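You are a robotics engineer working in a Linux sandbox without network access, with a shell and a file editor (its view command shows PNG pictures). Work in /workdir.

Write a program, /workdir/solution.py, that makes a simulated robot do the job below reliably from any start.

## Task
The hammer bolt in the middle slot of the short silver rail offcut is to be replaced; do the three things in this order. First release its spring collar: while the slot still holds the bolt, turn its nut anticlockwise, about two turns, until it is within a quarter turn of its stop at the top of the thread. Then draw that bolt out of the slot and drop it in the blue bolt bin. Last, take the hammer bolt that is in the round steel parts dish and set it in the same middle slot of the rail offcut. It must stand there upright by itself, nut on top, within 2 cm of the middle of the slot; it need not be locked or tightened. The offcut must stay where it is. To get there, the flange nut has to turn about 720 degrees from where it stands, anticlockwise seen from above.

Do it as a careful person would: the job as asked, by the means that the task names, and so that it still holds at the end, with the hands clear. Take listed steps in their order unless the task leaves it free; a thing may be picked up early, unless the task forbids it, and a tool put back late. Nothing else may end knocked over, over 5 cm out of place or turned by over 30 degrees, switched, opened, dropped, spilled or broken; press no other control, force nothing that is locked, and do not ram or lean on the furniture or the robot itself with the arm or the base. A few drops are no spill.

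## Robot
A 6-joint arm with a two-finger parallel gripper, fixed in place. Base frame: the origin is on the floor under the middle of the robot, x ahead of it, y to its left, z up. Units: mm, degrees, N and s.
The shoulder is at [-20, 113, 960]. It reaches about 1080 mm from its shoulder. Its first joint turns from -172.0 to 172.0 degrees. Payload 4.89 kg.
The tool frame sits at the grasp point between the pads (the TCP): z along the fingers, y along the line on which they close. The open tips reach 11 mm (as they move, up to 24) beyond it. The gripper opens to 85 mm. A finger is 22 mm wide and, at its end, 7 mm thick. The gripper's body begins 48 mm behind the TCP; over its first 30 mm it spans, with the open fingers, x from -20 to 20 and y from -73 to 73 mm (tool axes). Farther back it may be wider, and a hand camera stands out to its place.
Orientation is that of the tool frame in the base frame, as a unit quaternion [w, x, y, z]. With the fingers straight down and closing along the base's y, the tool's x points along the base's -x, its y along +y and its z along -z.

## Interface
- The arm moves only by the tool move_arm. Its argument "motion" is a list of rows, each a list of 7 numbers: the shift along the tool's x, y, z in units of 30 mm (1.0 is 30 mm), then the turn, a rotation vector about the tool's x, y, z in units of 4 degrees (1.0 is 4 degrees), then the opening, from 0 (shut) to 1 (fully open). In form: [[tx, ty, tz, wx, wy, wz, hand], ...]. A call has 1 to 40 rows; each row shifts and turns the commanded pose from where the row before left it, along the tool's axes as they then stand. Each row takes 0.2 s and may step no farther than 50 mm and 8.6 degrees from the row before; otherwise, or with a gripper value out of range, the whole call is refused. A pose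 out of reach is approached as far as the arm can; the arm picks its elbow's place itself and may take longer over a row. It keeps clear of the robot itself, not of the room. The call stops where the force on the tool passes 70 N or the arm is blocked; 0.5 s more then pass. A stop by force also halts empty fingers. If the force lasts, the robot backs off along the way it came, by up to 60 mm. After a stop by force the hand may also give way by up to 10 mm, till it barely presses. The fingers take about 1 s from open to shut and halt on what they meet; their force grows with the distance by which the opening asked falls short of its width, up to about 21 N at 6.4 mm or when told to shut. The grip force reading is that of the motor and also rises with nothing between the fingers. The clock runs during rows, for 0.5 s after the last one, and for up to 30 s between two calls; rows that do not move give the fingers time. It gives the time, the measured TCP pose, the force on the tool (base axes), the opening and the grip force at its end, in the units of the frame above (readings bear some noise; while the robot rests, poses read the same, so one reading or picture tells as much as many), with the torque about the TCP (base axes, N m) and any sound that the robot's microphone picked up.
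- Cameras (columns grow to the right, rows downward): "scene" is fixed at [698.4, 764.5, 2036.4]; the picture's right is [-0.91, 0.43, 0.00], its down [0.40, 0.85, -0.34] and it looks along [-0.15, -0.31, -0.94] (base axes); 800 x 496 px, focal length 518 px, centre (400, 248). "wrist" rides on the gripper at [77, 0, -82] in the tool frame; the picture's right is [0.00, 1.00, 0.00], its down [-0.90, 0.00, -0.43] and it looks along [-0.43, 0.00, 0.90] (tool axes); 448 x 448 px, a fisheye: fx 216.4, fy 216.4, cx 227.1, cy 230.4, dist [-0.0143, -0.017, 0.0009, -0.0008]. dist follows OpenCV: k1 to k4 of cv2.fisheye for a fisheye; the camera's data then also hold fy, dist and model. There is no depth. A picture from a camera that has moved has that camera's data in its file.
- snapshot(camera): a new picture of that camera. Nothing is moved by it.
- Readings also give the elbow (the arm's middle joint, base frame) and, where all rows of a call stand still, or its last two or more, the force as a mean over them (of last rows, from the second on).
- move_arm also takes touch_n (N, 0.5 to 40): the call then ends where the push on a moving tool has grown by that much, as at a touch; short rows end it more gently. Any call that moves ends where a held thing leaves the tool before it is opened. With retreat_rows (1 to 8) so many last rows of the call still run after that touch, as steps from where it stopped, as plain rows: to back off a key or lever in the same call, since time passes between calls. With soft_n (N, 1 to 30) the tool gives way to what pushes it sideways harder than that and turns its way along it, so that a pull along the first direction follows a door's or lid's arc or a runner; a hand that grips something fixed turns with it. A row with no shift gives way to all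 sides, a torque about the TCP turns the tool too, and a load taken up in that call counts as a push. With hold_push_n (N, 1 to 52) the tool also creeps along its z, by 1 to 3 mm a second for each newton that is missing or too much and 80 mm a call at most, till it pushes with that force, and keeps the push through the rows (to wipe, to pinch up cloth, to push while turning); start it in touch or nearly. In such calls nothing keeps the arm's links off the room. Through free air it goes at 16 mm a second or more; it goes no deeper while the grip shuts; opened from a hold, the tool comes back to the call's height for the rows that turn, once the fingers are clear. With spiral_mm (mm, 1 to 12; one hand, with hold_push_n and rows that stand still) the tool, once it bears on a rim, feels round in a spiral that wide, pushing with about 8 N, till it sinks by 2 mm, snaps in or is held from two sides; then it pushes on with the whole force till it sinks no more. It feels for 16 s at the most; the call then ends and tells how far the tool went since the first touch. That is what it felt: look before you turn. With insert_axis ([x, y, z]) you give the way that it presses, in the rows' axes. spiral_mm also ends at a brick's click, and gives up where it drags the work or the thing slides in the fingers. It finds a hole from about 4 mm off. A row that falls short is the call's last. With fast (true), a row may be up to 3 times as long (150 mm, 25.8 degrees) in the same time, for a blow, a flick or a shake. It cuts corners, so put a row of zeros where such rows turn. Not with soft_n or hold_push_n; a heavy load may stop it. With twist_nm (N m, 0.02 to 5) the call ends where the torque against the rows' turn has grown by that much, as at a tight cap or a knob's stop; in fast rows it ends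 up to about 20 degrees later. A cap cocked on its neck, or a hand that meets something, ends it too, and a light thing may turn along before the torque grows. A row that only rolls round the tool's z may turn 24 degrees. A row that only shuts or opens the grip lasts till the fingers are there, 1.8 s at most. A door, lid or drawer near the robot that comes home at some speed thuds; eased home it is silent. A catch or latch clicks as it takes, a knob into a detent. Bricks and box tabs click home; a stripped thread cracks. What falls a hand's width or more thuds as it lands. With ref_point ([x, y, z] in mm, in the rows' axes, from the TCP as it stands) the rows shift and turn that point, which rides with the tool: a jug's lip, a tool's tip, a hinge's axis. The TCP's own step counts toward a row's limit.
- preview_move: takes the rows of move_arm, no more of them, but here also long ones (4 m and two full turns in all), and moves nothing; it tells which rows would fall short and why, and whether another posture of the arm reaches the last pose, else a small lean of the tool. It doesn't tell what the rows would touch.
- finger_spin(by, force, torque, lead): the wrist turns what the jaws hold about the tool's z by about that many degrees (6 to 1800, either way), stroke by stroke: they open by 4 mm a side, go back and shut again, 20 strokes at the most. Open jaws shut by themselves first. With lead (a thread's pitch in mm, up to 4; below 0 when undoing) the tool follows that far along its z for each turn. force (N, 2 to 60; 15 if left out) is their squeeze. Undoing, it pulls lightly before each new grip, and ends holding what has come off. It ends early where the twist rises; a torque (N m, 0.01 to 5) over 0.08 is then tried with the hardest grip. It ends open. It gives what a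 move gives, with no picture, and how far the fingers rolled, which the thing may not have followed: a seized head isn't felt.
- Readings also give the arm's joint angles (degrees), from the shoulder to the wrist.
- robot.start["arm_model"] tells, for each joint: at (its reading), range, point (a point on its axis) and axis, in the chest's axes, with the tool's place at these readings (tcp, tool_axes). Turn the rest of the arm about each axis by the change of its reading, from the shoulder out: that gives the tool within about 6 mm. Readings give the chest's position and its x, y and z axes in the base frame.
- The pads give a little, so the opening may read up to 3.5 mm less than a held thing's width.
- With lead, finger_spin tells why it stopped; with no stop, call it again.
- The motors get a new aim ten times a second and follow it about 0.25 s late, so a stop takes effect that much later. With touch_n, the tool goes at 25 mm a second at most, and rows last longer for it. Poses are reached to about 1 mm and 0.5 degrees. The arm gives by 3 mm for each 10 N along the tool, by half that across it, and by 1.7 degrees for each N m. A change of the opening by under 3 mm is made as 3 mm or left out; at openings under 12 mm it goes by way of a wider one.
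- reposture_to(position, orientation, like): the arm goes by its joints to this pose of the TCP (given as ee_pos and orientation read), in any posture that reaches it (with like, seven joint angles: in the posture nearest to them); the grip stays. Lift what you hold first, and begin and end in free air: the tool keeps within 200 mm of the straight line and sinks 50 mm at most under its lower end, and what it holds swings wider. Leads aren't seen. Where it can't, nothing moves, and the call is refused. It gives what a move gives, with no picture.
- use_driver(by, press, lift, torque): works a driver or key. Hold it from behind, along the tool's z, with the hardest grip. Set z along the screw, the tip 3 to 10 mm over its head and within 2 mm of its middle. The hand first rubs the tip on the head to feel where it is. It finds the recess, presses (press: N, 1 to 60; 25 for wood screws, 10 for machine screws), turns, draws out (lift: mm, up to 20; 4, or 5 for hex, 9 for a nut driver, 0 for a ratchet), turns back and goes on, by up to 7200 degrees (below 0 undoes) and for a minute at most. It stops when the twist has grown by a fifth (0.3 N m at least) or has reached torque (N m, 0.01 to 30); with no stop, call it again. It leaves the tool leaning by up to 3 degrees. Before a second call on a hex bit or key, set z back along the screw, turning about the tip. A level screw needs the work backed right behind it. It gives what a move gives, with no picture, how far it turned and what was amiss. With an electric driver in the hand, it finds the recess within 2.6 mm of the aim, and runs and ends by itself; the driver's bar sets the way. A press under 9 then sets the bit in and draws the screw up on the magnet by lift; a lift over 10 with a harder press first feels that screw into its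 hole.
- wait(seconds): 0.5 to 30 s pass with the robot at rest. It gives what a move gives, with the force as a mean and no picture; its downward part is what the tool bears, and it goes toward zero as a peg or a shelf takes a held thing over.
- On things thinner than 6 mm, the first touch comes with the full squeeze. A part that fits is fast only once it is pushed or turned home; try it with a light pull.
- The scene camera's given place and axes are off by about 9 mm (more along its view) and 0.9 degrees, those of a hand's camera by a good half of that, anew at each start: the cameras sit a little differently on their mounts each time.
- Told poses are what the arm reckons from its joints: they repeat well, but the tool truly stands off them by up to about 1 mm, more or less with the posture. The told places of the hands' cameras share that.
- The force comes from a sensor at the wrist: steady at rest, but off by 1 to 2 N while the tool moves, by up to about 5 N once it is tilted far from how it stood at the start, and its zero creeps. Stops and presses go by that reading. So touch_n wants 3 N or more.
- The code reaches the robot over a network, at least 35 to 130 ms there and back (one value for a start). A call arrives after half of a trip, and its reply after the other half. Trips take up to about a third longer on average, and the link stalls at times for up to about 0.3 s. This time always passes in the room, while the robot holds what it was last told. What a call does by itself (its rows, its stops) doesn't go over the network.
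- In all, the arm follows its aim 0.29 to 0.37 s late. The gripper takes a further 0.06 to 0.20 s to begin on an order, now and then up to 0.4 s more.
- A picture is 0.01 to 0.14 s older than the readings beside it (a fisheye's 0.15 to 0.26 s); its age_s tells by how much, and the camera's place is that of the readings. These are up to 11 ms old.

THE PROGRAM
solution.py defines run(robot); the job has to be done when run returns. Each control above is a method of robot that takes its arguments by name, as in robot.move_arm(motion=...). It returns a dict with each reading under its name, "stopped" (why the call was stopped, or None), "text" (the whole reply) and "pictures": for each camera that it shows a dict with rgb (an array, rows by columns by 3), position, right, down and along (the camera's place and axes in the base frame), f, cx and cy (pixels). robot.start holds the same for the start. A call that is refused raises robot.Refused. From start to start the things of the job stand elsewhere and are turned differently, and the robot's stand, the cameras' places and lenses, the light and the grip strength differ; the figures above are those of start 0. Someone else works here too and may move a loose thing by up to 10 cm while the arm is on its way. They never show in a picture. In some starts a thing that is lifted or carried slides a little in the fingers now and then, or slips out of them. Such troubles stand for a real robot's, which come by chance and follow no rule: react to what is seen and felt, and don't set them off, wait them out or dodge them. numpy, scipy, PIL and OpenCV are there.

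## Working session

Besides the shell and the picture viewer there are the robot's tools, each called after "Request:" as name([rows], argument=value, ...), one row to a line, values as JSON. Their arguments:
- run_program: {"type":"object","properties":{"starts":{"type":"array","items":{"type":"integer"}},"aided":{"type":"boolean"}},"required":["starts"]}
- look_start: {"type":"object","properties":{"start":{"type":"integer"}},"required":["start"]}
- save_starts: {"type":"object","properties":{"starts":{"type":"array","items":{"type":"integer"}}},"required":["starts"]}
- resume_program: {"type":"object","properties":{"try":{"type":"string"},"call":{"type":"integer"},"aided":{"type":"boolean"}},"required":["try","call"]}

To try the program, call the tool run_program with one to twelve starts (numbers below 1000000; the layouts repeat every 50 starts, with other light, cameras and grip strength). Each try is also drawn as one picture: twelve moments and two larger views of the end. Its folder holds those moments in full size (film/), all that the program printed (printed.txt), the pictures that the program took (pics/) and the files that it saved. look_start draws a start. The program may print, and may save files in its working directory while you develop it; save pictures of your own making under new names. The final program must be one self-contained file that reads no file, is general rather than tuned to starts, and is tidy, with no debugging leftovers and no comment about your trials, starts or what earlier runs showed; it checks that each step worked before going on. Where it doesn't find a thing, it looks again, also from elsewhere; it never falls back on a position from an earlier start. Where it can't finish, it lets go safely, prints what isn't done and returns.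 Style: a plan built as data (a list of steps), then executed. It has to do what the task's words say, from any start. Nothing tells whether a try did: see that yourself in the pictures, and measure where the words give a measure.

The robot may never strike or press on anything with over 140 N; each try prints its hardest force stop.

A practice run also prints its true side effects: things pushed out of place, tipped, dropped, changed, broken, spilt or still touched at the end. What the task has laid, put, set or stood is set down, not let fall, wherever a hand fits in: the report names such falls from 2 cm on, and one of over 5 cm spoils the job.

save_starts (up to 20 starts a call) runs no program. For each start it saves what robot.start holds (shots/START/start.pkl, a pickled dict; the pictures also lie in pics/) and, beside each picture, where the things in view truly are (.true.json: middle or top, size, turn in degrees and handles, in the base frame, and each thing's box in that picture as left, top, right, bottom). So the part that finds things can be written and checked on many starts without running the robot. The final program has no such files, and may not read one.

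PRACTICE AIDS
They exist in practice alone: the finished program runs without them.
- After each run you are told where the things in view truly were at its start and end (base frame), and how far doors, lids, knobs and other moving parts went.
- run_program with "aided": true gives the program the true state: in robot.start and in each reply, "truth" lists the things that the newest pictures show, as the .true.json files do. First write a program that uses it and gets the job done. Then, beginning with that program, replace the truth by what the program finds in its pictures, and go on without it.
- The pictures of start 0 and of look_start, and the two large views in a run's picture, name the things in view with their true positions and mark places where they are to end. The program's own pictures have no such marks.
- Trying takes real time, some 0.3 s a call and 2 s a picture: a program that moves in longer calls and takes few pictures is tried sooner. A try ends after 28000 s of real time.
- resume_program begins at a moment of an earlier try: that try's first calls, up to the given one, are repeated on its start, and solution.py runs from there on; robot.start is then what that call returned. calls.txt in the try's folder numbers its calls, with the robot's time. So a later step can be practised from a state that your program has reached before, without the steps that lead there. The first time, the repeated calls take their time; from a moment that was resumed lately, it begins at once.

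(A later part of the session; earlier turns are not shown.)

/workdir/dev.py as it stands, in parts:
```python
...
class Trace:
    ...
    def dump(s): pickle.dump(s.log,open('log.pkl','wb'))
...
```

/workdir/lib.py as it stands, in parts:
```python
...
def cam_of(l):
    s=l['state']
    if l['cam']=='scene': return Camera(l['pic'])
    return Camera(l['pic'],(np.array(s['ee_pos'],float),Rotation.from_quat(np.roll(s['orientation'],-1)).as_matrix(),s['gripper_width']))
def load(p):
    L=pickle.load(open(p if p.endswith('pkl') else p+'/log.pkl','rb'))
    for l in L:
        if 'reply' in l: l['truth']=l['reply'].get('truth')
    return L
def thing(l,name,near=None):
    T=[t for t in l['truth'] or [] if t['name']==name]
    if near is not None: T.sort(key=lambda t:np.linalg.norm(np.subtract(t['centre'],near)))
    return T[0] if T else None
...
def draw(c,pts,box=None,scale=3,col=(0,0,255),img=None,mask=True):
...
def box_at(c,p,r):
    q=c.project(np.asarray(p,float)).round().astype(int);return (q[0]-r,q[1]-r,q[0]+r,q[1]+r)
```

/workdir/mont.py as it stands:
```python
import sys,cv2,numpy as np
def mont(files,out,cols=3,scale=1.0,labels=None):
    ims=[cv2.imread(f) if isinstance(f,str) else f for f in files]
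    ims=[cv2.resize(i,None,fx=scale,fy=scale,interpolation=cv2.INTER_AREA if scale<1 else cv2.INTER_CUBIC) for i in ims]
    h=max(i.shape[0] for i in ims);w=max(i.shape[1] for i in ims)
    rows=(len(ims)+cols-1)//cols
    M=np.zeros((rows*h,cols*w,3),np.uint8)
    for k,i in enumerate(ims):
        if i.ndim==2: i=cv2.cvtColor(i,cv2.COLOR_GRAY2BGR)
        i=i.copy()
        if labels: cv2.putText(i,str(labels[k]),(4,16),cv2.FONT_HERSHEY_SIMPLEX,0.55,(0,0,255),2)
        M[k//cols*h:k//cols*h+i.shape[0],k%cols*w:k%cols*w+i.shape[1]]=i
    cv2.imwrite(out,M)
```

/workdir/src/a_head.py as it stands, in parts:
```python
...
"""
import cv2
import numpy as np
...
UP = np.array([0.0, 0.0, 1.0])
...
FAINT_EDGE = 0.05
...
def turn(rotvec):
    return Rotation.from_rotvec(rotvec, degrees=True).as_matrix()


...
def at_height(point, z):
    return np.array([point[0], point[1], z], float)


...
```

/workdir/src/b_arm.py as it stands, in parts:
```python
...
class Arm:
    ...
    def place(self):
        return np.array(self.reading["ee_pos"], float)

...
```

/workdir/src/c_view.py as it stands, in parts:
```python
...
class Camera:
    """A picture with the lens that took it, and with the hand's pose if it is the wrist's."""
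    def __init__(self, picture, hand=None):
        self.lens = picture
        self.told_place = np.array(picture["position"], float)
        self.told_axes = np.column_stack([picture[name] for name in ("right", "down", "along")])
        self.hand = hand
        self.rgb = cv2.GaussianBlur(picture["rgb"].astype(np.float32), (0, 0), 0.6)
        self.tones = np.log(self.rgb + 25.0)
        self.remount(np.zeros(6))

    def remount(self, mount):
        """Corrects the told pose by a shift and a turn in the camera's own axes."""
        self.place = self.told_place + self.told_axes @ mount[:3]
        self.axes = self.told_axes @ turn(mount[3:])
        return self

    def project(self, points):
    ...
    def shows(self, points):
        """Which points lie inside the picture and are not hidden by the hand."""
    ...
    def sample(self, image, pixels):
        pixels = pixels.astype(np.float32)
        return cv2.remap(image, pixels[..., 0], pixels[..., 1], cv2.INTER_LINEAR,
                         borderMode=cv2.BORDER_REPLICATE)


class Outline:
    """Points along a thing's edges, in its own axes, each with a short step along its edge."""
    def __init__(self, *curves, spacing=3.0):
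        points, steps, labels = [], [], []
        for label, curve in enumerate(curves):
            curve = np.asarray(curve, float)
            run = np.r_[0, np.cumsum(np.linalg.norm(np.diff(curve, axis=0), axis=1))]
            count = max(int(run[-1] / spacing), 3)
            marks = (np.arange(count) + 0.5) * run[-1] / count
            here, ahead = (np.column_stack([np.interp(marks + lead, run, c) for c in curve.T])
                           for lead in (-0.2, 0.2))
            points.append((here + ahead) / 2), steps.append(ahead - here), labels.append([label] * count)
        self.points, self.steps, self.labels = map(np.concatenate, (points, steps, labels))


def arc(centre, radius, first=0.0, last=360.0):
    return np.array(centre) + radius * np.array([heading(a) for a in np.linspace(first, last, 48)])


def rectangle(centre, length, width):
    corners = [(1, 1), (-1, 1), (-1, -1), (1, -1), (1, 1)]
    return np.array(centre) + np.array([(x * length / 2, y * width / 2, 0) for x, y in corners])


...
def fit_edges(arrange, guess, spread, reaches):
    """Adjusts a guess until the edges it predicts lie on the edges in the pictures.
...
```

View /workdir/v/m.png

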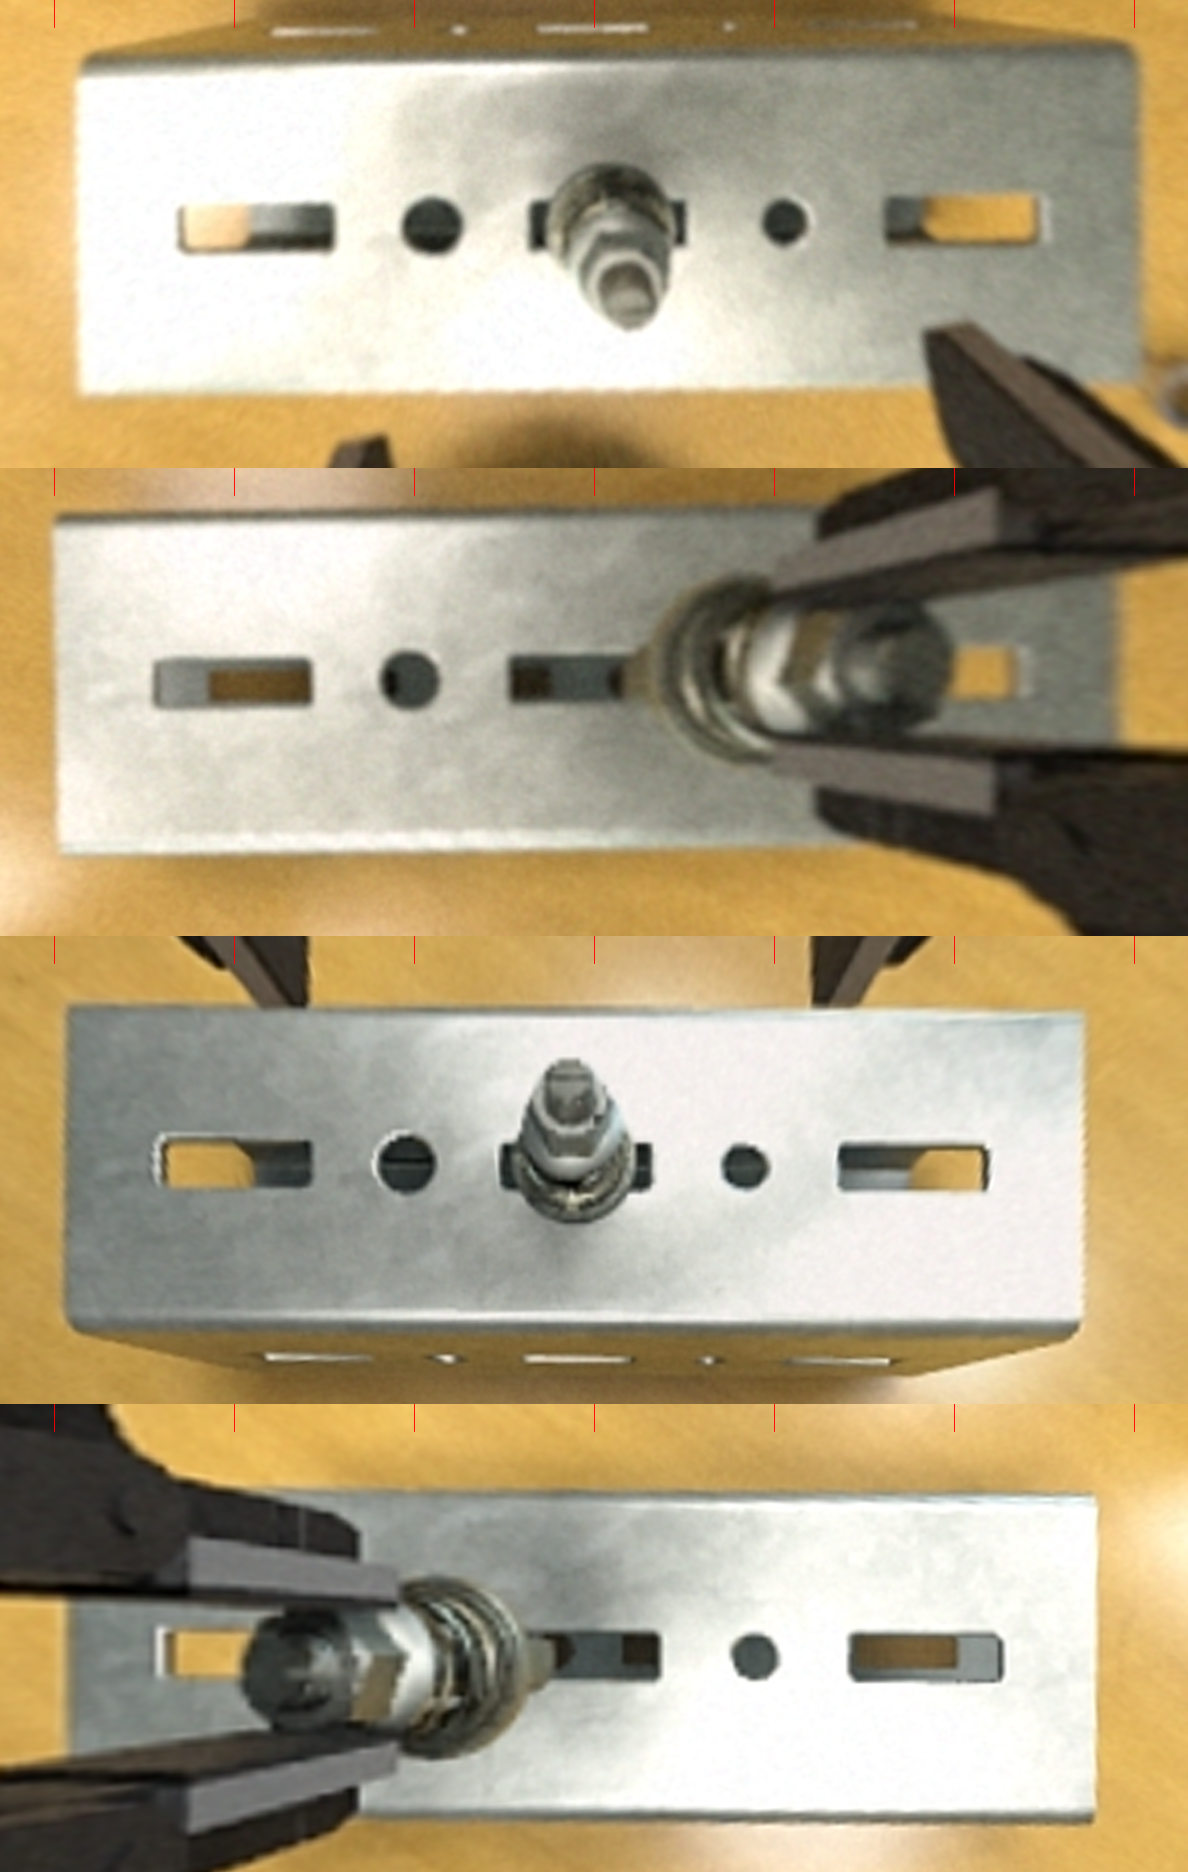

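```bash
cd /workdir && cat > t2.py <<'EOF'
from lib import *
def pattern(L=300,W=97,sl=45,sw=14,sp=100,hp=50,r1=8.5,r2=6.5):
    C=[[(L/2,-46,0),(L/2,46,0)],[(-L/2,-46,0),(-L/2,46,0)],[(-148,W/2,0),(148,W/2,0)],[(-148,-W/2,0),(148,-W/2,0)]]
    C+=[rectangle((x,0,0),sl,sw) for x in(-sp,sp)]+[arc((-hp,0,0),r1),arc((hp,0,0),r2)]
    return C
d0=np.array([300,97,45,14,100,50,8.5,6.5])
O=Outline(*pattern(*d0))
def pts(d):
    P=O.points.copy();lab=O.labels
    P[lab<2,0]*=d[0]/d0[0];P[(lab==2)|(lab==3),1]*=d[1]/d0[1]
    for l,s in((4,-1),(5,1)):
        m=lab==l;P[m,0]=(P[m,0]-s*100)*d[2]/45+s*d[4];P[m,1]*=d[3]/14
    for l,s,k in((6,-1,6),(7,1,7)):
        m=lab==l;P[m]=(P[m]-[s*50,0,0])*d[k]/d0[k]+[s*d[5],0,0]
    return P
for s in range(12):
    L=load(f'runs/007_start{s}')
    V=[l for l in L if l['tag'] in('rail_high','rail_cal','nut_pre','old up')]
    t=thing(V[0],'rail offcut');C=[cam_of(l) for l in V];f0=C[0].lens['f'];fy0=C[0].lens['fy']
    best=None
    for flip in(0,180):
        def arrange(v):
            R=turn(UP*(t['yaw']+flip+v[8]));P=pts(v[10:])@R.T+at_height(t['centre'],950)+[v[6],v[7],0];S=O.steps@R.T
            for c in C: c.lens['f']=f0*(1+v[9]);c.lens['fy']=fy0*(1+v[9])
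            return [(c.remount(v[:6]),P,S) for c in C]
        v,sup=fit_edges(arrange,np.r_[np.zeros(10),d0],np.r_[[6]*3,[1]*3,2,2,1,0.02,[1e-3]*8],(14,10,6,4))
        v,sup=fit_edges(arrange,v,np.r_[[6]*3,[1]*3,2,2,1,0.02,1e-3,[1]*7],(3,2,2))
        sc=np.nanmean(np.concatenate(sup))+abs(v[16]-v[17]-2)*-0.1
        if best is None or sc>best[0]: best=(sc,flip,v)
    v=best[2]
    print(s,round(best[0],2),best[1],'mount',v[:6].round(1),'pose',v[6:9].round(1),'f',round(f0),round(v[9]*100,1),v[10:].round(1))
EOF
time python t2.py
```

```text
0 0.75 0 mount [ 4.3  4.6 -8.9 -0.1  0.4 -0.5] pose [ 0.   0.3 -0.1] f 216 1.1 [300.   96.6  44.5  14.2  99.8  49.7   8.3   6.2]
1 0.75 0 mount [ 1.1  2.2 -6.5  0.4 -0.  -0.3] pose [-0.4  1.6  0.7] f 216 0.4 [300.   95.3  44.8  14.   99.7  49.7   8.1   6.2]
2 0.62 0 mount [ 2.8  2.2 -3.8  0.5 -0.3 -0.5] pose [0.9 0.5 0.5] f 216 1.0 [300.   96.   44.   14.1 100.   49.8   8.4   5.8]
3 0.77 0 mount [-3.7  3.3 -4.5  0.3 -0.4  0.2] pose [-0.7  0.2  0.3] f 216 0.8 [300.   97.2  44.6  13.8  99.7  49.7   8.2   6.2]
4 0.74 0 mount [  5.   -0.8 -12.1   0.   -0.6   0.1] pose [0.5 0.3 0.4] f 216 0.3 [300.   96.5  44.4  13.9  99.8  49.8   8.1   6.6]
5 0.66 0 mount [ 1.   1.4 -5.1  0.8 -0.7 -0.3] pose [-0.1  1.2 -0.1] f 216 1.2 [300.   96.   44.3  13.8  99.9  49.8   7.6   5.7]
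6 0.76 0 mount [ -4.8  -0.2 -14.6   0.3  -0.1   0. ] pose [ 0.3  0.4 -0.4] f 216 1.1 [300.   96.5  44.4  13.7  99.8  49.9   8.2   6.6]
7 0.77 0 mount [-2.1  5.5  8.1  0.8 -0.1 -0.7] pose [-0.3 -0.1  0.4] f 216 -0.0 [300.   96.6  44.4  13.9  99.5  49.8   8.3   6.4]
8 0.78 0 mount [ -3.    5.6 -11.6   0.3   0.9  -0.6] pose [ 0.3 -0.5  0.4] f 216 0.3 [300.   96.3  44.9  13.1 100.   49.8   8.3   6.5]
9 0.73 0 mount [ -6.9   2.3 -10.9   0.4  -0.4   0.3] pose [ 1.7 -0.7 -0. ] f 216 2.0 [300.   93.7  44.   12.5  99.9  50.    7.9   6.2]
10 0.78 0 mount [ -4.2  -1.8 -15.6   0.3   0.1   0. ] pose [1.2 0.5 0. ] f 216 1.9 [300.   97.9  45.   13.6 100.1  49.7   8.2   5.8]
11 0.76 0 mount [-2.4  2.4 -6.   0.3  0.3  0.1] pose [ 0.2 -0.   0.4] f 216 1.3 [300.   97.1  44.3  13.2  99.9  49.9   7.9   6.4]
real	0m24.235s
user	0m24.018s
sys	0m0.348s
```

```bash
cd /workdir && cat > t3.py <<'EOF'
from lib import *
O=Outline(*([[(x,-46,0),(x,46,0)] for x in(-150,150)]+[[(-148,y,0),(148,y,0)] for y in(-48.3,48.3)]+[rectangle((x,0,0),44.5,14) for x in(-100,100)]+[arc((-50,0,0),8.25),arc((50,0,0),6.3)]))
M={}
for s in range(12):
    L=load(f'runs/007_start{s}')
    V=[l for l in L if l['tag'] in('rail_high','rail_cal','nut_pre','old up')]
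    t=thing(V[0],'rail offcut');C=[cam_of(l) for l in V];lens0=dict(C[0].lens)
    out=[]
    for name,extra in(('plain',[1e-6]*5),('f',[0.02]+[1e-6]*4),('all',[0.02,5,5,0.03,0.02])):
        def arrange(v):
            R=turn(UP*(t['yaw']+v[8]));P=O.points@R.T+at_height(t['centre'],950)+[v[6],v[7],0];S=O.steps@R.T
            for c in C: c.lens.update(f=lens0['f']*(1+v[9]),fy=lens0['fy']*(1+v[9])*(1+v[13]),cx=lens0['cx']+v[10],cy=lens0['cy']+v[11],dist=lens0['dist']+[v[12],0,0,0])
            return [(c.remount(v[:6]),P,S) for c in C]
        v,sup=fit_edges(arrange,np.zeros(14),np.r_[6,6,10,[1]*3,3,3,1,extra],(14,10,6,4,3,2,2))
        print(s,name.ljust(5),round(np.nanmean(np.concatenate(sup)),3),v[:6].round(1),v[6:9].round(1),(v[9:]*[100,1,1,100,100]).round(1))
        if name=='plain': M[s]=v[:9]
pickle.dump(M,open('mounts007.pkl','wb'))
EOF
time python t3.py
```

```text
0 plain 0.751 [ 4.3  4.3 -6.4 -0.2  0.4 -0.3] [-0.   0.4 -0.2] [ 0. -0.  0.  0. -0.]
0 f     0.755 [ 4.4  4.6 -8.9 -0.2  0.3 -0.3] [-0.   0.3 -0.2] [ 1. -0.  0.  0. -0.]
0 all   0.773 [ 3.7  5.  -9.6  0.   0.1 -0.3] [-0.   0.2 -0.1] [ 1.4 -1.4 -0.5  0.3 -0.7]
1 plain 0.736 [ 1.2  1.1 -6.   0.2 -0.2 -0. ] [-0.2  1.1  0.6] [ 0. -0. -0.  0. -0.]
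1 f     0.737 [  1.6   2.4 -10.2   0.4  -0.3   0.2] [-0.1  1.3  0.4] [ 1.6 -0.  -0.   0.  -0. ]
1 all   0.743 [  2.1   2.3 -10.8   0.2  -0.3   0.1] [-0.1  1.5  0.4] [ 1.3  0.3  0.4  1.3 -0.4]
2 plain 0.67 [ 3.   2.2 -1.5  0.5 -0.4 -0.3] [0.8 0.3 0.2] [ 0.  0.  0.  0. -0.]
2 f     0.675 [ 3.   2.  -4.5  0.5 -0.4 -0.3] [0.7 0.5 0.2] [ 1.1  0.   0.   0.  -0. ]
2 all   0.709 [ 0.8  2.7 -5.8  1.1 -0.8 -0.1] [0.7 0.2 0.3] [ 0.2 -3.2 -1.9  3.4 -0.7]
3 plain 0.758 [-4.3  2.3 -2.5  0.  -0.2  0.4] [-0.6  0.1  0.2] [ 0.  0.  0.  0. -0.]
3 f     0.761 [-4.3  2.2 -3.5  0.  -0.3  0.3] [-0.6  0.1  0.2] [ 0.4  0.   0.   0.  -0. ]
3 all   0.678 [ -5.6   5.3 -11.1   0.3   0.7   0.6] [-1.6 -1.7  0.1] [0.8 2.  1.9 3.8 0.2]
4 plain 0.787 [  4.8  -1.1 -11.4  -0.   -0.5   0.1] [0.5 0.2 0.5] [ 0.  0.  0.  0. -0.]
4 f     0.786 [  4.7  -1.1 -12.   -0.1  -0.5   0.1] [0.5 0.2 0.5] [ 0.3  0.   0.   0.  -0. ]
4 all   0.798 [  5.2  -0.2 -12.9  -0.2  -0.1   0.2] [0.5 0.1 0.4] [ 0.5  1.9  1.2  1.  -0.6]
5 plain 0.651 [ 1.2  0.5 -2.5  0.6 -0.8 -0.4] [-0.2  1.1  0. ] [ 0. -0.  0.  0. -0.]
5 f     0.657 [ 0.9  0.9 -5.7  0.7 -0.7 -0.3] [-0.1  1.2 -0. ] [ 1.4 -0.   0.   0.  -0. ]
5 all   0.663 [ 0.4  1.2 -5.8  0.4 -1.1 -0.4] [-0.1  1.1  0.1] [ 1.4 -1.9  1.3  0.4 -0.4]
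6 plain 0.795 [ -4.8  -0.5 -12.2   0.2  -0.1  -0.1] [ 0.3  0.4 -0.3] [ 0.  0.  0.  0. -0.]
6 f     0.793 [ -4.9  -0.5 -15.    0.2  -0.1  -0.1] [ 0.3  0.4 -0.3] [ 1.2  0.   0.   0.  -0. ]
6 all   0.679 [ -6.    3.3 -23.2   0.9   0.5   0.1] [ 1.1 -0.2 -0.3] [-0.   1.7  0.7  7.8  1. ]
7 plain 0.78 [-1.8  5.6  7.9  0.8 -0.2 -0.5] [-0.3 -0.1  0.1] [ 0. -0. -0.  0.  0.]
7 f     0.78 [-1.7  5.4  8.   0.7 -0.2 -0.5] [-0.3 -0.1  0.1] [-0.1 -0.  -0.   0.  -0. ]
7 all   0.716 [-0.9  8.  -4.5 -1.8 -0.3 -0.2] [-2.3 -0.1 -0.1] [ 2.   0.4 12.2  5.2 -0.6]
8 plain 0.805 [ -3.    5.2 -11.5   0.2   0.9  -0.5] [-0.1 -0.6  0.2] [ 0.  0. -0.  0. -0.]
8 f     0.804 [ -2.7   5.3 -12.3   0.3   0.8  -0.5] [-0.3 -0.7  0.1] [ 0.3  0.  -0.   0.  -0. ]
8 all   0.81 [ -1.4   5.  -12.1   1.    0.9  -0.1] [-0.3 -0.7 -0.2] [ 0.3  1.5 -3.1  0.4 -0.8]
9 plain 0.762 [-7.7  2.  -5.3  0.4 -0.2  0.3] [-0.1 -0.   0. ] [ 0.  0.  0. -0. -0.]
9 f     0.623 [ -5.2   2.5 -21.9   0.3  -0.9   0. ] [ 1.2 -1.9  0.1] [ 4.5  0.  -0.   0.   0. ]
9 all   0.681 [ -5.1   5.  -17.7   0.1   1.7   0.7] [ 1.3 -0.6 -0.5] [ 1.4  9.9  3.8  6.7 -0.1]
10 plain 0.785 [-3.5 -2.4 -9.2  0.2 -0.1  0.1] [ 1.9  0.1 -0. ] [ 0.  0.  0. -0. -0.]
10 f     0.787 [ -3.6  -2.3 -10.8   0.2  -0.1   0.1] [ 2.  0. -0.] [ 0.7  0.   0.  -0.  -0. ]
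10 all   0.809 [ -3.8  -2.1 -11.6   0.    0.2   0.2] [ 1.3  0.4 -0.1] [ 1.5  1.   0.8 -1.6 -0.4]
11 plain 0.783 [-1.7  2.  -2.4  0.3  0.1  0.3] [ 0.4 -0.1  0.2] [ 0. -0.  0. -0. -0.]
11 f     0.784 [-1.8  2.5 -5.1  0.3  0.2  0.3] [ 0.4 -0.1  0.2] [ 1.1 -0.   0.  -0.  -0. ]
11 all   0.715 [ -2.5   4.2 -17.   -2.   -0.    0.4] [-0.  -2.   0.3] [ 3.1 -1.2 10.7  5.  -0.5]
real	0m30.022s
user	0m29.926s
sys	0m0.244s
```

```bash
cd /workdir && cat > t4.py <<'EOF'
from lib import *
M=pickle.load(open('mounts007.pkl','rb'))
ims=[]
for s in (0,3,6):
    L=load(f'runs/007_start{s}')
    for l in L:
        c=cam_of(l)
        if l['tag']=='dish_high':
            t=thing(l,'hammer bolt',at_height(l['state']['ee_pos'],890));c.remount(M[s][:6]);p=at_height(t['centre'],864)
            ims.append(draw(c,np.r_[arc(p+UP*28,75),arc(p,60)],box_at(c,p,75),3))
        if l['tag'] in('bin_after2','scene2'):
            t=thing(l,'bolt bin');p=at_height(t['centre'],850);R=turn(UP*t['yaw'])
            if l['cam']=='wrist':c.remount(M[s][:6])
            o=Outline(rectangle((0,0,125),150,235),rectangle((0,0,0),150,235),[(0,0,125),(0,117,125)],spacing=6)
            r=90 if l['cam']=='scene' else 150
            ims.append(draw(c,o.points@R.T+p,box_at(c,p+UP*60,r),225/r));print(t)
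mont(ims,'v/m.png',3,1.2)
EOF
python t4.py
```

```text
{'name': 'bolt bin', 'centre': [882.0, 433.0, 912.0], 'size': [150.0, 235.0, 125.0], 'yaw': -64.0, 'tilt': 0, 'foot_top_z': [850.0, 975.0], 'handles': [[779.0, 383.0, 915.0]]}
{'name': 'bolt bin', 'centre': [882.0, 433.0, 912.0], 'size': [150.0, 235.0, 125.0], 'yaw': -64.0, 'tilt': 0, 'foot_top_z': [850.0, 975.0], 'handles': [[779.0, 383.0, 915.0]]}
{'name': 'bolt bin', 'centre': [843.0, 471.0, 912.0], 'size': [150.0, 235.0, 125.0], 'yaw': 79.0, 'tilt': 0, 'foot_top_z': [850.0, 975.0], 'handles': [[956.0, 448.0, 915.0]]}
{'name': 'bolt bin', 'centre': [843.0, 471.0, 912.0], 'size': [150.0, 235.0, 125.0], 'yaw': 79.0, 'tilt': 0, 'foot_top_z': [850.0, 975.0], 'handles': [[956.0, 448.0, 915.0]]}
{'name': 'bolt bin', 'centre': [874.0, 405.0, 912.0], 'size': [150.0, 235.0, 125.0], 'yaw': 176.0, 'tilt': 0, 'foot_top_z': [850.0, 975.0], 'handles': [[882.0, 520.0, 915.0]]}
{'name': 'bolt bin', 'centre': [874.0, 405.0, 912.0], 'size': [150.0, 235.0, 125.0], 'yaw': 176.0, 'tilt': 0, 'foot_top_z': [850.0, 975.0], 'handles': [[882.0, 520.0, 915.0]]}
```

View /workdir/v/m.png

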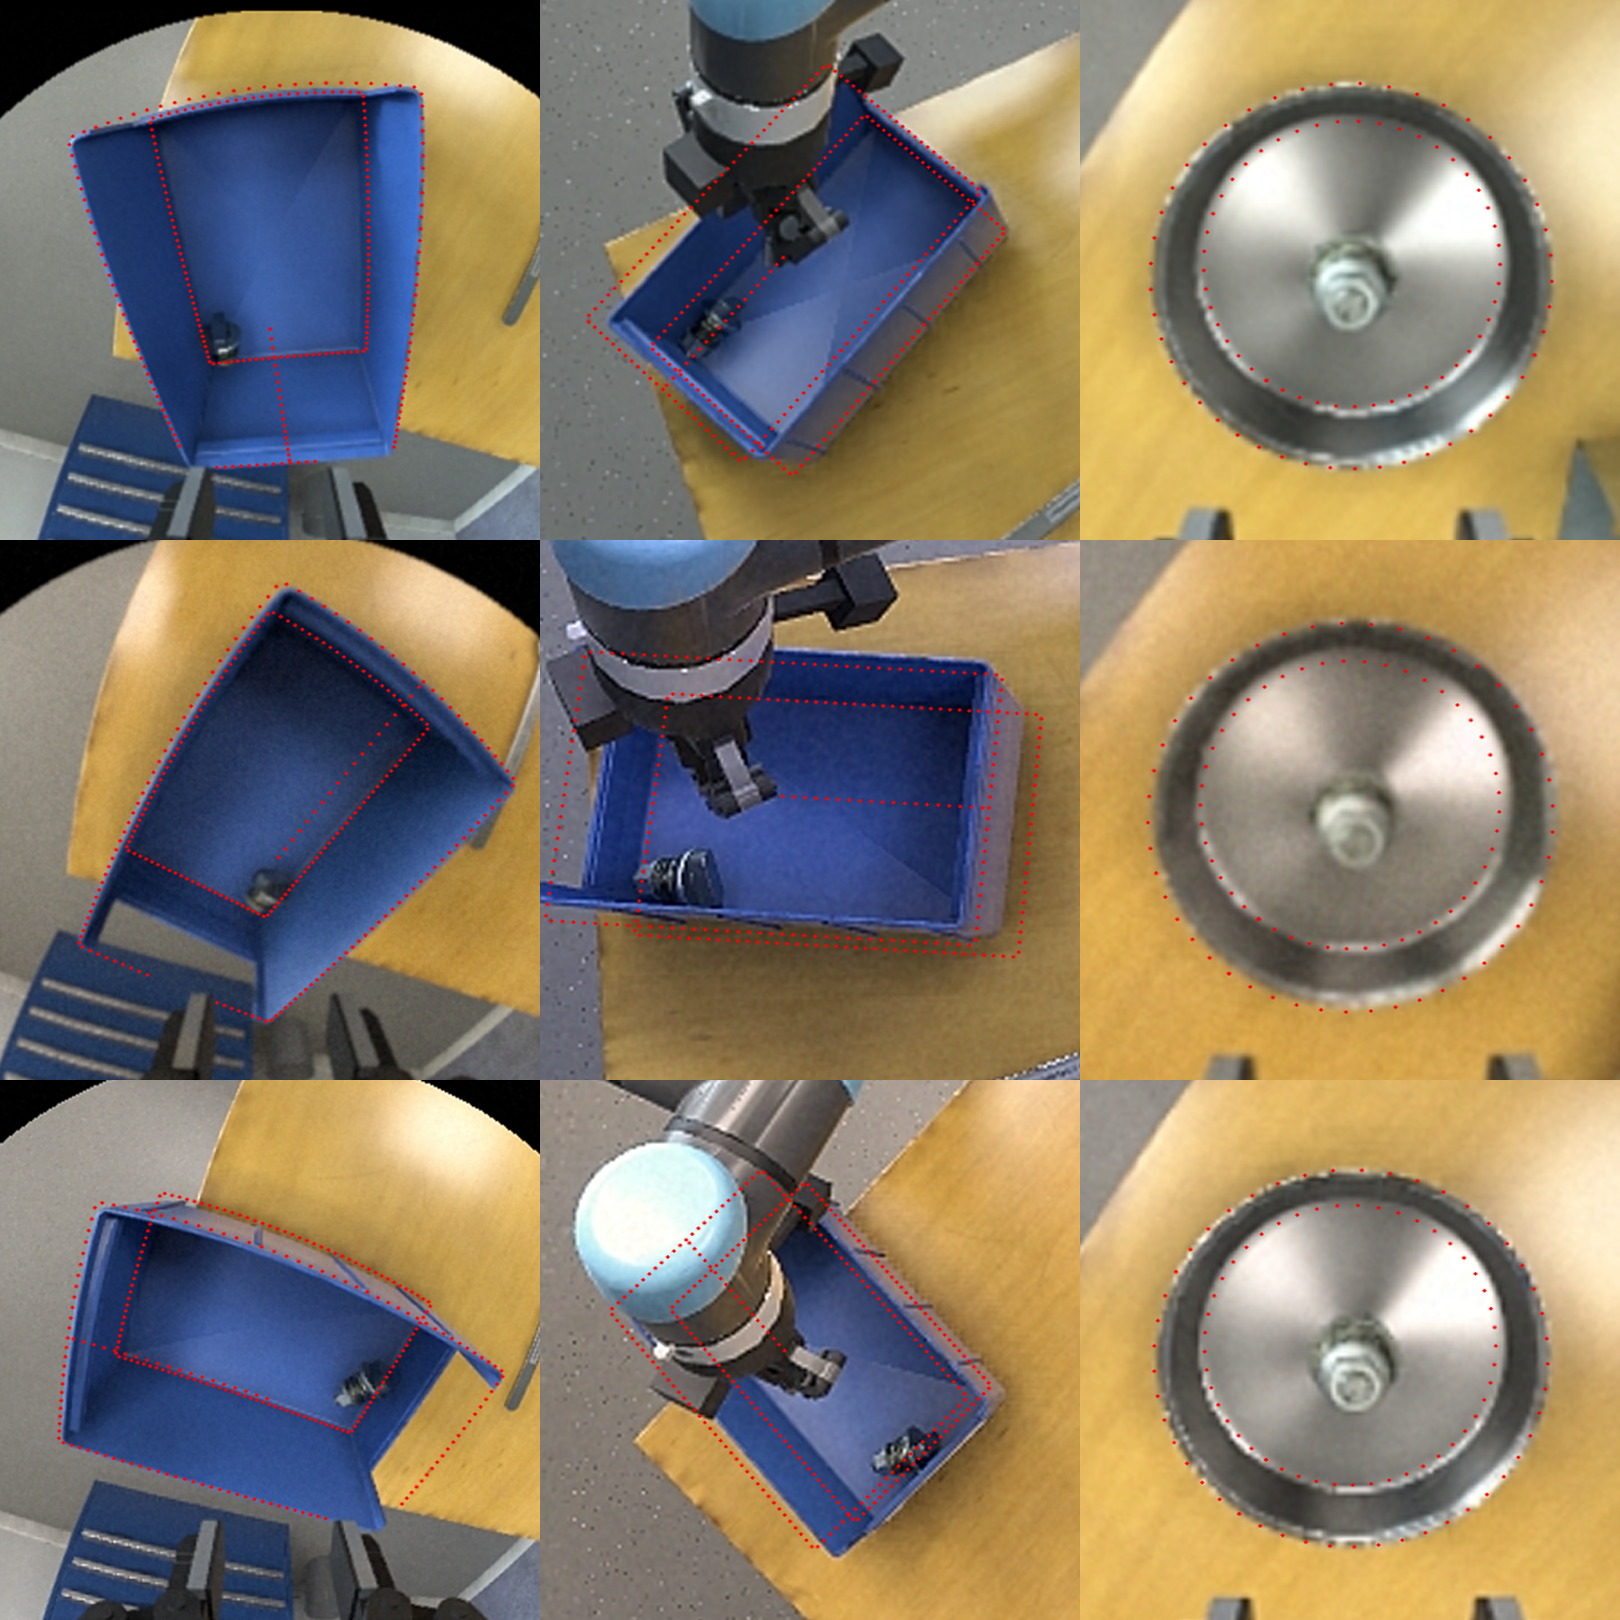

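```bash
cd /workdir && python - <<'EOF'
s=open('src/c_view.py').read()
s=s.replace('''        self.tones = np.log(self.rgb + 25.0)
''','''        self.tones = np.log(self.rgb + 25.0)
        self.warmth = self.tones[..., 0] - self.tones[..., 2]
''')
s=s.replace('''        self.points, self.steps, self.labels = map(np.concatenate, (points, steps, labels))
''','''        self.points, self.steps, self.labels = map(np.concatenate, (points, steps, labels))

    def at(self, place, axes):
        return self.points @ axes.T + place, self.steps @ axes.T
''')
open('src/c_view.py','w').write(s)
EOF
cat > src/d_things.py <<'EOF'


# ---------------------------------------------------------------- the things on the bench

class Kind(NamedTuple):
    """What a thing looks like from above. Its own origin is the middle of its top."""
    name: str
    height: float
    outline: Outline
    warmth: tuple
    symmetry: float


class Pose(NamedTuple):
    place: np.ndarray
    yaw: float

    @property
    def axes(self):
        return turn(UP * self.yaw)


STEEL, BLUE = (-0.35, 0.35), (-9.0, -0.3)
OFFCUT = Kind("rail offcut", 100.0, Outline(
    *([(x, -46, 0), (x, 46, 0)] for x in (-150, 150)),
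    *([(-148, y, 0), (148, y, 0)] for y in (-48.3, 48.3)),
    *(rectangle((x, 0, 0), 44.5, 14) for x in (-100, 100)),
    arc((-50, 0, 0), 8.25), arc((50, 0, 0), 6.3)), STEEL, 360)
BIN = Kind("bolt bin", 125.0, Outline(
    [(116, -72, 0), (116, 72, 0)], *([(-115, y, 0), (115, y, 0)] for y in (-74, 74))), BLUE, 360)
DISH = Kind("parts dish", 42.0, Outline(
    *(arc((0, 0, 0), 74.5, a, a + 90) for a in range(0, 360, 90))), STEEL, 1)


def propose(camera, kind, centre, radius, cell=2.5, count=5):
    """The likeliest poses of a thing round a centre, by its edges and colour in a plan view."""
    half = int(np.linalg.norm(kind.outline.points, axis=1).max() / cell) + 2
    ticks = np.arange(-int(radius / cell) - half, int(radius / cell) + half + 1) * cell
    ground = centre + np.stack(np.broadcast_arrays(ticks, ticks[:, None], 0.0), -1)
    pixels, shown = camera.project(ground), camera.shows(ground)
    down, right = np.gradient(camera.sample(camera.tones, pixels), axis=(0, 1))
    edges = ((right + 1j * down) ** 2).sum(-1)
    edges = ndimage.gaussian_filter(edges / (abs(edges) + FAINT_EDGE ** 2) * shown, 0.8)
    warmth = camera.sample(camera.warmth, pixels)
    coloured = (shown & (warmth > kind.warmth[0]) & (warmth < kind.warmth[1])).astype(np.float32)
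    edges = np.dstack([edges.real, edges.imag]).astype(np.float32)
    share = 1 / np.sqrt(np.bincount(kind.outline.labels))[kind.outline.labels]
    best, best_yaw = 0.0, 0.0
    for yaw in np.arange(0, kind.symmetry, 3.0):
        points, steps = kind.outline.at(0, turn(UP * yaw))
        cells = np.rint(points[:, :2] / cell).astype(np.int32) + half
        pattern = np.zeros((2 * half + 1,) * 2, complex)
        np.add.at(pattern, (cells[:, 1], cells[:, 0]), -share * np.exp(2j * np.arctan2(steps[:, 1], steps[:, 0])))
        pattern = np.dstack([pattern.real, pattern.imag]).astype(np.float32) / np.float32(share.sum())
        area = cv2.fillConvexPoly(np.zeros(pattern.shape[:2], np.float32), cv2.convexHull(cells), 1.0)
        score = (cv2.matchTemplate(edges, pattern, cv2.TM_CCORR)
                 * cv2.matchTemplate(coloured, area / area.sum(), cv2.TM_CCORR))
        best, best_yaw = np.maximum(best, score), np.where(score > best, yaw, best_yaw)
    peaks = np.argwhere((best == ndimage.maximum_filter(best, int(40 / cell))) & (best > 0.1))
    peaks = sorted(map(tuple, peaks), key=lambda peak: -best[peak])[:count]
    return [(best[row, col], Pose(ground[row + half, col + half], best_yaw[row, col])) for row, col in peaks]
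EOF
sed -i 's/^import cv2$/from typing import NamedTuple\n\nimport cv2/' src/a_head.py
cat > t5.py <<'EOF'
from lib import *
import sys
def start(s):
    S=pickle.load(open(f'shots/{s}/start.pkl','rb'));T={}
    for f in glob.glob(f'shots/{s}/pics/*.true.json'):
        for t in json.load(open(f))['things']:
            if t['name']=='hammer bolt' and t['centre'][2]<900: T['parts dish']=t
            elif t['name']=='steel parts dish': T['parts dish']=t
            else: T[t['name']]=t
    return S,T
if __name__=='__main__':
  for s in range(int(sys.argv[1]),int(sys.argv[2])):
    S,T=start(s);c=Camera(S['pictures']['scene']);o=f'{s:2d}'
    for k in(OFFCUT,BIN,DISH):
        t0=time.time();P=propose(c,k,np.array([450,300,850+k.height]),800,cell=3.0)
        t=T.get(k.name)
        o+=' | '+' '.join(f"{sc:.2f}"+(f"({np.linalg.norm(p.place[:2]-t['centre'][:2]):.0f})" if t else '(?)') for sc,p in P[:3])
    print(o,flush=True)
EOF
(python t5.py 0 20 > a.txt & python t5.py 20 40 > b.txt; wait; ) ; cat a.txt b.txt
```

```text
 0 | 0.70(10) 0.32(402) 0.30(702) | 0.78(10) 0.33(59) 0.22(48) | 0.82(?) 0.33(?) 0.32(?)
 1 | 0.68(9) 0.57(303) 0.55(281) | 0.79(6) 0.24(51) 0.20(47) | 0.81(10) 0.50(692) 0.38(199)
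 2 | 0.70(20) 0.51(355) 0.48(382) | 0.89(20) 0.31(43) 0.22(80) | 0.72(?) 0.41(?) 0.40(?)
 3 | 0.68(11) 0.22(420) 0.22(501) | 0.75(9) 0.28(49) 0.20(60) | 0.74(9) 0.31(381) 0.30(230)
 4 | 0.65(22) 0.46(231) 0.40(250) | 0.73(17) 0.19(74) 0.18(76) | 0.77(15) 0.36(517) 0.34(371)
 5 | 0.71(10) 0.55(286) 0.51(321) | 0.84(6) 0.25(60) 0.22(55) | 0.79(?) 0.39(?) 0.37(?)
 6 | 0.64(28) 0.54(409) 0.49(446) | 0.83(14) 0.28(79) 0.27(70) | 0.74(?) 0.50(?) 0.38(?)
 7 | 0.73(9) 0.34(318) 0.29(625) | 0.85(4) 0.37(41) 0.29(58) | 0.80(7) 0.38(409) 0.37(416)
 8 | 0.72(5) 0.56(239) 0.52(206) | 0.66(15) 0.21(84) 0.20(52) | 0.74(?) 0.34(?) 0.33(?)
 9 | 0.73(24) 0.54(502) 0.40(496) | 0.84(29) 0.30(37) 0.29(74) | 0.77(?) 0.35(?) 0.33(?)
10 | 0.66(19) 0.57(256) 0.57(238) | 0.79(16) 0.24(525) 0.22(45) | 0.70(14) 0.37(229) 0.36(386)
11 | 0.72(27) 0.52(332) 0.52(393) | 0.85(13) 0.56(37) 0.22(69) | 0.73(19) 0.51(749) 0.36(274)
12 | 0.70(24) 0.28(637) 0.24(77) | 0.83(25) 0.24(76) 0.21(77) | 0.71(21) 0.38(298) 0.37(561)
13 | 0.69(27) 0.29(579) 0.25(479) | 0.80(29) 0.20(85) 0.15(83) | 0.74(25) 0.33(276) 0.29(303)
14 | 0.73(17) 0.33(392) 0.33(710) | 0.74(20) 0.24(74) 0.24(71) | 0.78(?) 0.32(?) 0.31(?)
15 | 0.69(12) 0.54(391) 0.36(423) | 0.69(10) 0.18(110) 0.18(48) | 0.83(14) 0.28(336) 0.27(202)
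16 | 0.68(5) 0.28(67) 0.25(454) | 0.80(8) 0.33(35) 0.30(61) | 0.78(?) 0.39(?) 0.38(?)
17 | 0.67(10) 0.55(332) 0.52(310) | 0.77(5) 0.20(62) 0.20(57) | 0.79(4) 0.36(186) 0.31(527)
18 | 0.70(16) 0.31(756) 0.26(451) | 0.84(10) 0.22(64) 0.20(48) | 0.72(?) 0.51(?) 0.41(?)
19 | 0.67(18) 0.51(388) 0.50(445) | 0.82(16) 0.27(120) 0.23(59) | 0.73(?) 0.42(?) 0.37(?)
20 | 0.72(9) 0.57(271) 0.54(296) | 0.81(11) 0.24(72) 0.22(79) | 0.76(?) 0.51(?) 0.38(?)
21 | 0.66(12) 0.30(278) 0.29(246) | 0.70(10) 0.17(70) 0.15(76) | 0.76(9) 0.27(247) 0.26(670)
22 | 0.69(21) 0.55(361) 0.54(361) | 0.74(13) 0.21(49) 0.21(58) | 0.76(19) 0.58(898) 0.42(643)
23 | 0.74(10) 0.29(621) 0.26(612) | 0.85(8) 0.28(55) 0.25(60) | 0.73(?) 0.39(?) 0.37(?)
24 | 0.67(19) 0.54(362) 0.50(376) | 0.75(17) 0.19(66) 0.19(79) | 0.74(24) 0.46(660) 0.39(199)
25 | 0.63(7) 0.58(256) 0.54(232) | 0.22(79) | 0.81(4) 0.32(413) 0.29(258)
26 | 0.74(24) 0.22(453) 0.22(662) | 0.90(16) 0.25(47) 0.22(45) | 0.78(18) 0.40(316) 0.39(353)
27 | 0.66(20) 0.32(306) 0.29(274) | 0.83(15) 0.21(46) 0.18(42) | 0.81(16) 0.39(414) 0.34(477)
28 | 0.67(19) 0.25(623) 0.22(584) | 0.70(18) 0.28(47) 0.25(59) | 0.78(20) 0.36(526) 0.33(844)
29 | 0.64(11) 0.25(647) 0.25(617) | 0.36(73) 0.17(887) 0.15(859) | 0.68(?) 0.39(?) 0.36(?)
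30 | 0.69(4) 0.27(78) 0.26(401) | 0.78(6) 0.36(49) 0.21(57) | 0.77(5) 0.40(262) 0.32(295)
31 | 0.67(11) 0.50(271) 0.39(243) | 0.78(14) 0.22(60) 0.18(90) | 0.77(17) 0.33(281) 0.29(309)
32 | 0.65(8) 0.23(524) 0.22(97) | 0.83(20) 0.30(117) 0.24(72) | 0.78(14) 0.32(476) 0.28(388)
33 | 0.73(8) 0.52(308) 0.50(337) | 0.82(15) 0.23(38) 0.17(985) | 0.68(?) 0.38(?) 0.35(?)
34 | 0.73(13) 0.53(506) 0.49(533) | 0.82(10) 0.22(55) 0.15(839) | 0.73(?) 0.36(?) 0.35(?)
35 | 0.76(4) 0.51(338) 0.47(384) | 0.87(7) 0.25(77) 0.25(57) | 0.70(?) 0.44(?) 0.40(?)
36 | 0.69(22) 0.22(551) 0.20(526) | 0.86(25) 0.21(55) 0.19(49) | 0.77(26) 0.24(247) 0.23(219)
37 | 0.75(13) 0.53(416) 0.51(406) | 0.84(14) 0.27(57) 0.23(64) | 0.75(?) 0.38(?) 0.28(?)
38 | 0.68(17) 0.56(325) 0.52(372) | 0.73(18) 0.19(56) 0.18(82) | 0.75(19) 0.54(498) 0.44(680)
39 | 0.74(11) 0.60(266) 0.57(229) | 0.81(9) 0.19(58) 0.12(83) | 0.79(?) 0.38(?) 0.37(?)
```

```bash
cd /workdir && cat >> src/d_things.py <<'EOF'


def refine(camera, kind, pose, height_spread):
    """Fits a thing's outline. Returns its pose and how well each of its edges is borne out."""
    def posed(values):
        return Pose(pose.place + values[:3], pose.yaw + values[3])

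    def arrange(values):
        fitted = posed(values)
        return [(camera, *kind.outline.at(fitted.place, fitted.axes))]

    values, (support,) = fit_edges(arrange, np.zeros(4), [10, 10, height_spread, 4], (6, 4, 3, 2, 2))
    edges = [support[kind.outline.labels == label] for label in np.unique(kind.outline.labels)]
    return posed(values), np.array([np.nanmean(e) if np.isfinite(e).mean() > 0.3 else np.nan for e in edges])
EOF
cat > t6.py <<'EOF'
from t5 import *
for s in range(int(sys.argv[1]),int(sys.argv[2])):
    S,T=start(s);c=Camera(S['pictures']['scene']);o=f'{s:2d}'
    for k in(OFFCUT,BIN,DISH):
        P=propose(c,k,np.array([450,300,850+k.height]),800,cell=3.0)
        R=[refine(c,k,p,15) for sc,p in P]
        f=lambda e:f"{np.nanmean(e):.2f}/{np.nan_to_num(e)[:4].min():.2f}"
        o+=' | '+(f(R[0][1]) if R else '')+' vs '+' '.join(sorted([f(e) for p,e in R[1:] if np.linalg.norm(p.place-R[0][0].place)>40],key=lambda x:x[-4:])[::-1][:2])
    print(o,flush=True)
EOF
(python t6.py 0 20 > a.txt & python t6.py 20 40 > b.txt; wait; ) ; cat a.txt b.txt; python -c "
from mont import mont
mont([f'shots/{i}/pics/000_{c}.png' for i in (25,29) for c in ('scene','wrist')],'v/m.png',2,0.8)"
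```

```text
 0 | 0.83/0.47 vs 0.45/0.14 0.50/0.05 | 0.96/0.93 vs 0.68/0.26 0.61/0.24 | 0.83/0.75 vs 0.36/0.29 0.43/0.25
 1 | 0.82/0.85 vs 0.61/0.28 0.56/0.26 | 0.96/0.94 vs 0.54/0.36 0.56/0.10 | 0.90/0.76 vs 0.46/0.28 0.50/0.22
 2 | 0.83/0.80 vs 0.47/0.33 0.65/0.30 | 0.94/0.91 vs 0.50/0.35 0.44/0.30 | 0.87/0.82 vs 0.58/0.39 0.53/0.23
 3 | 0.91/0.61 vs 0.36/0.38 0.37/0.15 | 0.88/0.78 vs 0.53/0.16 0.58/0.13 | 0.91/0.83 vs 0.46/0.42 0.45/0.31
 4 | 0.94/0.93 vs 0.49/0.37 0.55/0.20 | 0.95/0.88 vs 0.33/0.08 0.54/0.08 | 0.84/0.78 vs 0.37/0.30 0.39/0.26
 5 | 0.79/0.85 vs 0.58/0.28 0.64/0.24 | 0.95/0.90 vs 0.49/0.19 0.60/0.12 | 0.87/0.77 vs 0.41/0.28 0.47/0.20
 6 | 0.84/0.85 vs 0.48/0.21 0.48/0.20 | 0.95/0.93 vs 0.54/0.23 0.56/0.23 | 0.89/0.83 vs 0.60/0.35 0.46/0.31
 7 | 0.94/0.80 vs 0.41/0.23 0.41/0.03 | 0.94/0.88 vs 0.43/0.25 0.62/0.21 | 0.89/0.84 vs 0.47/0.43 0.47/0.27
 8 | 0.86/0.84 vs 0.50/0.23 0.59/0.20 | 0.96/0.94 vs 0.57/0.46 0.50/0.32 | 0.78/0.59 vs 0.56/0.37 0.48/0.32
 9 | 0.83/0.39 vs 0.52/0.29 0.50/0.15 | 0.98/0.97 vs 0.57/0.25 0.55/0.23 | 0.84/0.66 vs 0.45/0.34 0.63/0.31
10 | 0.70/0.90 vs 0.52/0.20 0.46/0.07 | 0.81/0.74 vs 0.45/0.27 0.49/0.21 | 0.87/0.77 vs 0.45/0.25 0.49/0.23
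11 | 0.89/0.68 vs 0.69/0.42 0.72/0.38 | 0.93/0.86 vs 0.84/0.77 0.50/0.09 | 0.86/0.82 vs 0.53/0.33 0.50/0.17
12 | 0.90/0.73 vs 0.41/0.41 0.29/0.33 | 0.96/0.95 vs 0.63/0.14 0.33/0.08 | 0.89/0.78 vs 0.63/0.36 0.40/0.26
13 | 0.95/0.84 vs 0.36/0.18 0.27/0.16 | 0.96/0.91 vs 0.53/0.13 0.57/0.03 | 0.93/0.88 vs 0.48/0.27 0.36/0.15
14 | 0.86/0.57 vs 0.49/0.25 0.43/0.22 | 0.97/0.95 vs 0.62/0.25 0.53/0.24 | 0.82/0.59 vs 0.57/0.44 0.49/0.41
15 | 0.93/0.88 vs 0.65/0.17 0.45/0.14 | 0.95/0.92 vs 0.56/0.12 0.53/0.06 | 0.90/0.84 vs 0.43/0.29 0.39/0.28
16 | 0.91/0.64 vs 0.42/0.16 0.31/0.10 | 0.94/0.92 vs 0.63/0.20 0.57/0.17 | 0.87/0.80 vs 0.61/0.33 0.42/0.29
17 | 0.96/0.96 vs 0.61/0.34 0.61/0.32 | 0.97/0.94 vs 0.35/0.26 0.32/0.12 | 0.91/0.83 vs 0.54/0.37 0.41/0.24
18 | 0.85/0.55 vs 0.46/0.24 0.43/0.18 | 0.90/0.79 vs 0.41/0.35 0.72/0.26 | 0.83/0.73 vs 0.60/0.36 0.36/0.18
19 | 0.86/0.78 vs 0.62/0.37 0.56/0.28 | 0.96/0.92 vs 0.68/0.58 0.56/0.38 | 0.82/0.73 vs 0.44/0.31 0.52/0.23
20 | 0.78/0.20 vs 0.61/0.35 0.63/0.27 | 0.90/0.82 vs 0.50/0.08 0.45/0.07 | 0.86/0.80 vs 0.64/0.48 0.47/0.28
21 | 0.90/0.39 vs 0.29/0.17 0.51/0.11 | 0.96/0.91 vs 0.35/0.09 0.55/0.08 | 0.87/0.78 vs 0.36/0.30 0.37/0.27
22 | 0.88/0.64 vs 0.61/0.26 0.56/0.25 | 0.95/0.89 vs 0.36/0.13 0.53/0.12 | 0.87/0.80 vs 0.67/0.38 0.58/0.34
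23 | 0.90/0.70 vs 0.52/0.32 0.34/0.21 | 0.95/0.88 vs 0.60/0.20 0.54/0.19 | 0.84/0.75 vs 0.35/0.30 0.49/0.17
24 | 0.82/0.31 vs 0.51/0.32 0.56/0.23 | 0.90/0.86 vs 0.43/0.18 0.49/0.08 | 0.80/0.71 vs 0.56/0.32 0.42/0.20
25 | 0.88/0.33 vs 0.54/0.26 0.62/0.16 | 0.33/0.06 vs  | 0.88/0.85 vs 0.40/0.31 0.39/0.20
26 | 0.60/0.02 vs 0.29/0.07 0.25/0.06 | 0.93/0.89 vs 0.51/0.05 0.50/0.05 | 0.84/0.79 vs 0.43/0.21 0.39/0.21
27 | 0.94/0.86 vs 0.40/0.15 0.41/0.06 | 0.97/0.95 vs 0.51/0.21 0.43/0.18 | 0.89/0.82 vs 0.44/0.26 0.28/0.21
28 | 0.90/0.36 vs 0.41/0.22 0.41/0.18 | 0.97/0.95 vs 0.45/0.28 0.53/0.07 | 0.92/0.89 vs 0.53/0.31 0.36/0.30
29 | 0.95/0.92 vs 0.39/0.23 0.30/0.09 | 0.56/0.16 vs 0.56/0.33 0.48/0.25 | 0.82/0.74 vs 0.41/0.31 0.45/0.31
30 | 0.88/0.51 vs 0.42/0.18 0.34/0.11 | 0.94/0.88 vs 0.64/0.30 0.40/0.15 | 0.86/0.84 vs 0.50/0.20 0.43/0.19
31 | 0.96/0.92 vs 0.69/0.21 0.70/0.16 | 0.92/0.87 vs 0.42/0.13 0.64/0.11 | 0.92/0.88 vs 0.54/0.46 0.47/0.29
32 | 0.84/0.33 vs 0.34/0.18 0.39/0.15 | 0.98/0.97 vs 0.70/0.50 0.60/0.29 | 0.80/0.57 vs 0.38/0.32 0.43/0.29
33 | 0.93/0.88 vs 0.61/0.39 0.61/0.30 | 0.96/0.93 vs 0.65/0.48 0.53/0.27 | 0.84/0.76 vs 0.50/0.43 0.59/0.21
34 | 0.88/0.49 vs 0.56/0.28 0.47/0.25 | 0.90/0.78 vs 0.69/0.16 0.49/0.11 | 0.87/0.79 vs 0.42/0.28 0.45/0.19
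35 | 0.78/0.95 vs 0.50/0.38 0.57/0.31 | 0.97/0.95 vs 0.66/0.16 0.55/0.08 | 0.86/0.73 vs 0.53/0.40 0.54/0.36
36 | 0.94/0.75 vs 0.37/0.23 0.31/0.15 | 0.98/0.97 vs 0.54/0.15 0.56/0.06 | 0.91/0.86 vs 0.37/0.25 0.32/0.24
37 | 0.91/0.78 vs 0.66/0.27 0.51/0.23 | 0.97/0.92 vs 0.76/0.40 0.66/0.16 | 0.93/0.90 vs 0.48/0.34 0.57/0.30
38 | 0.80/0.91 vs 0.58/0.25 0.63/0.20 | 0.89/0.82 vs 0.51/0.32 0.41/0.24 | 0.82/0.69 vs 0.68/0.42 0.51/0.26
39 | 0.79/0.55 vs 0.55/0.28 0.64/0.16 | 0.92/0.86 vs 0.58/0.29 0.55/0.19 | 0.85/0.80 vs 0.46/0.40 0.42/0.36
```

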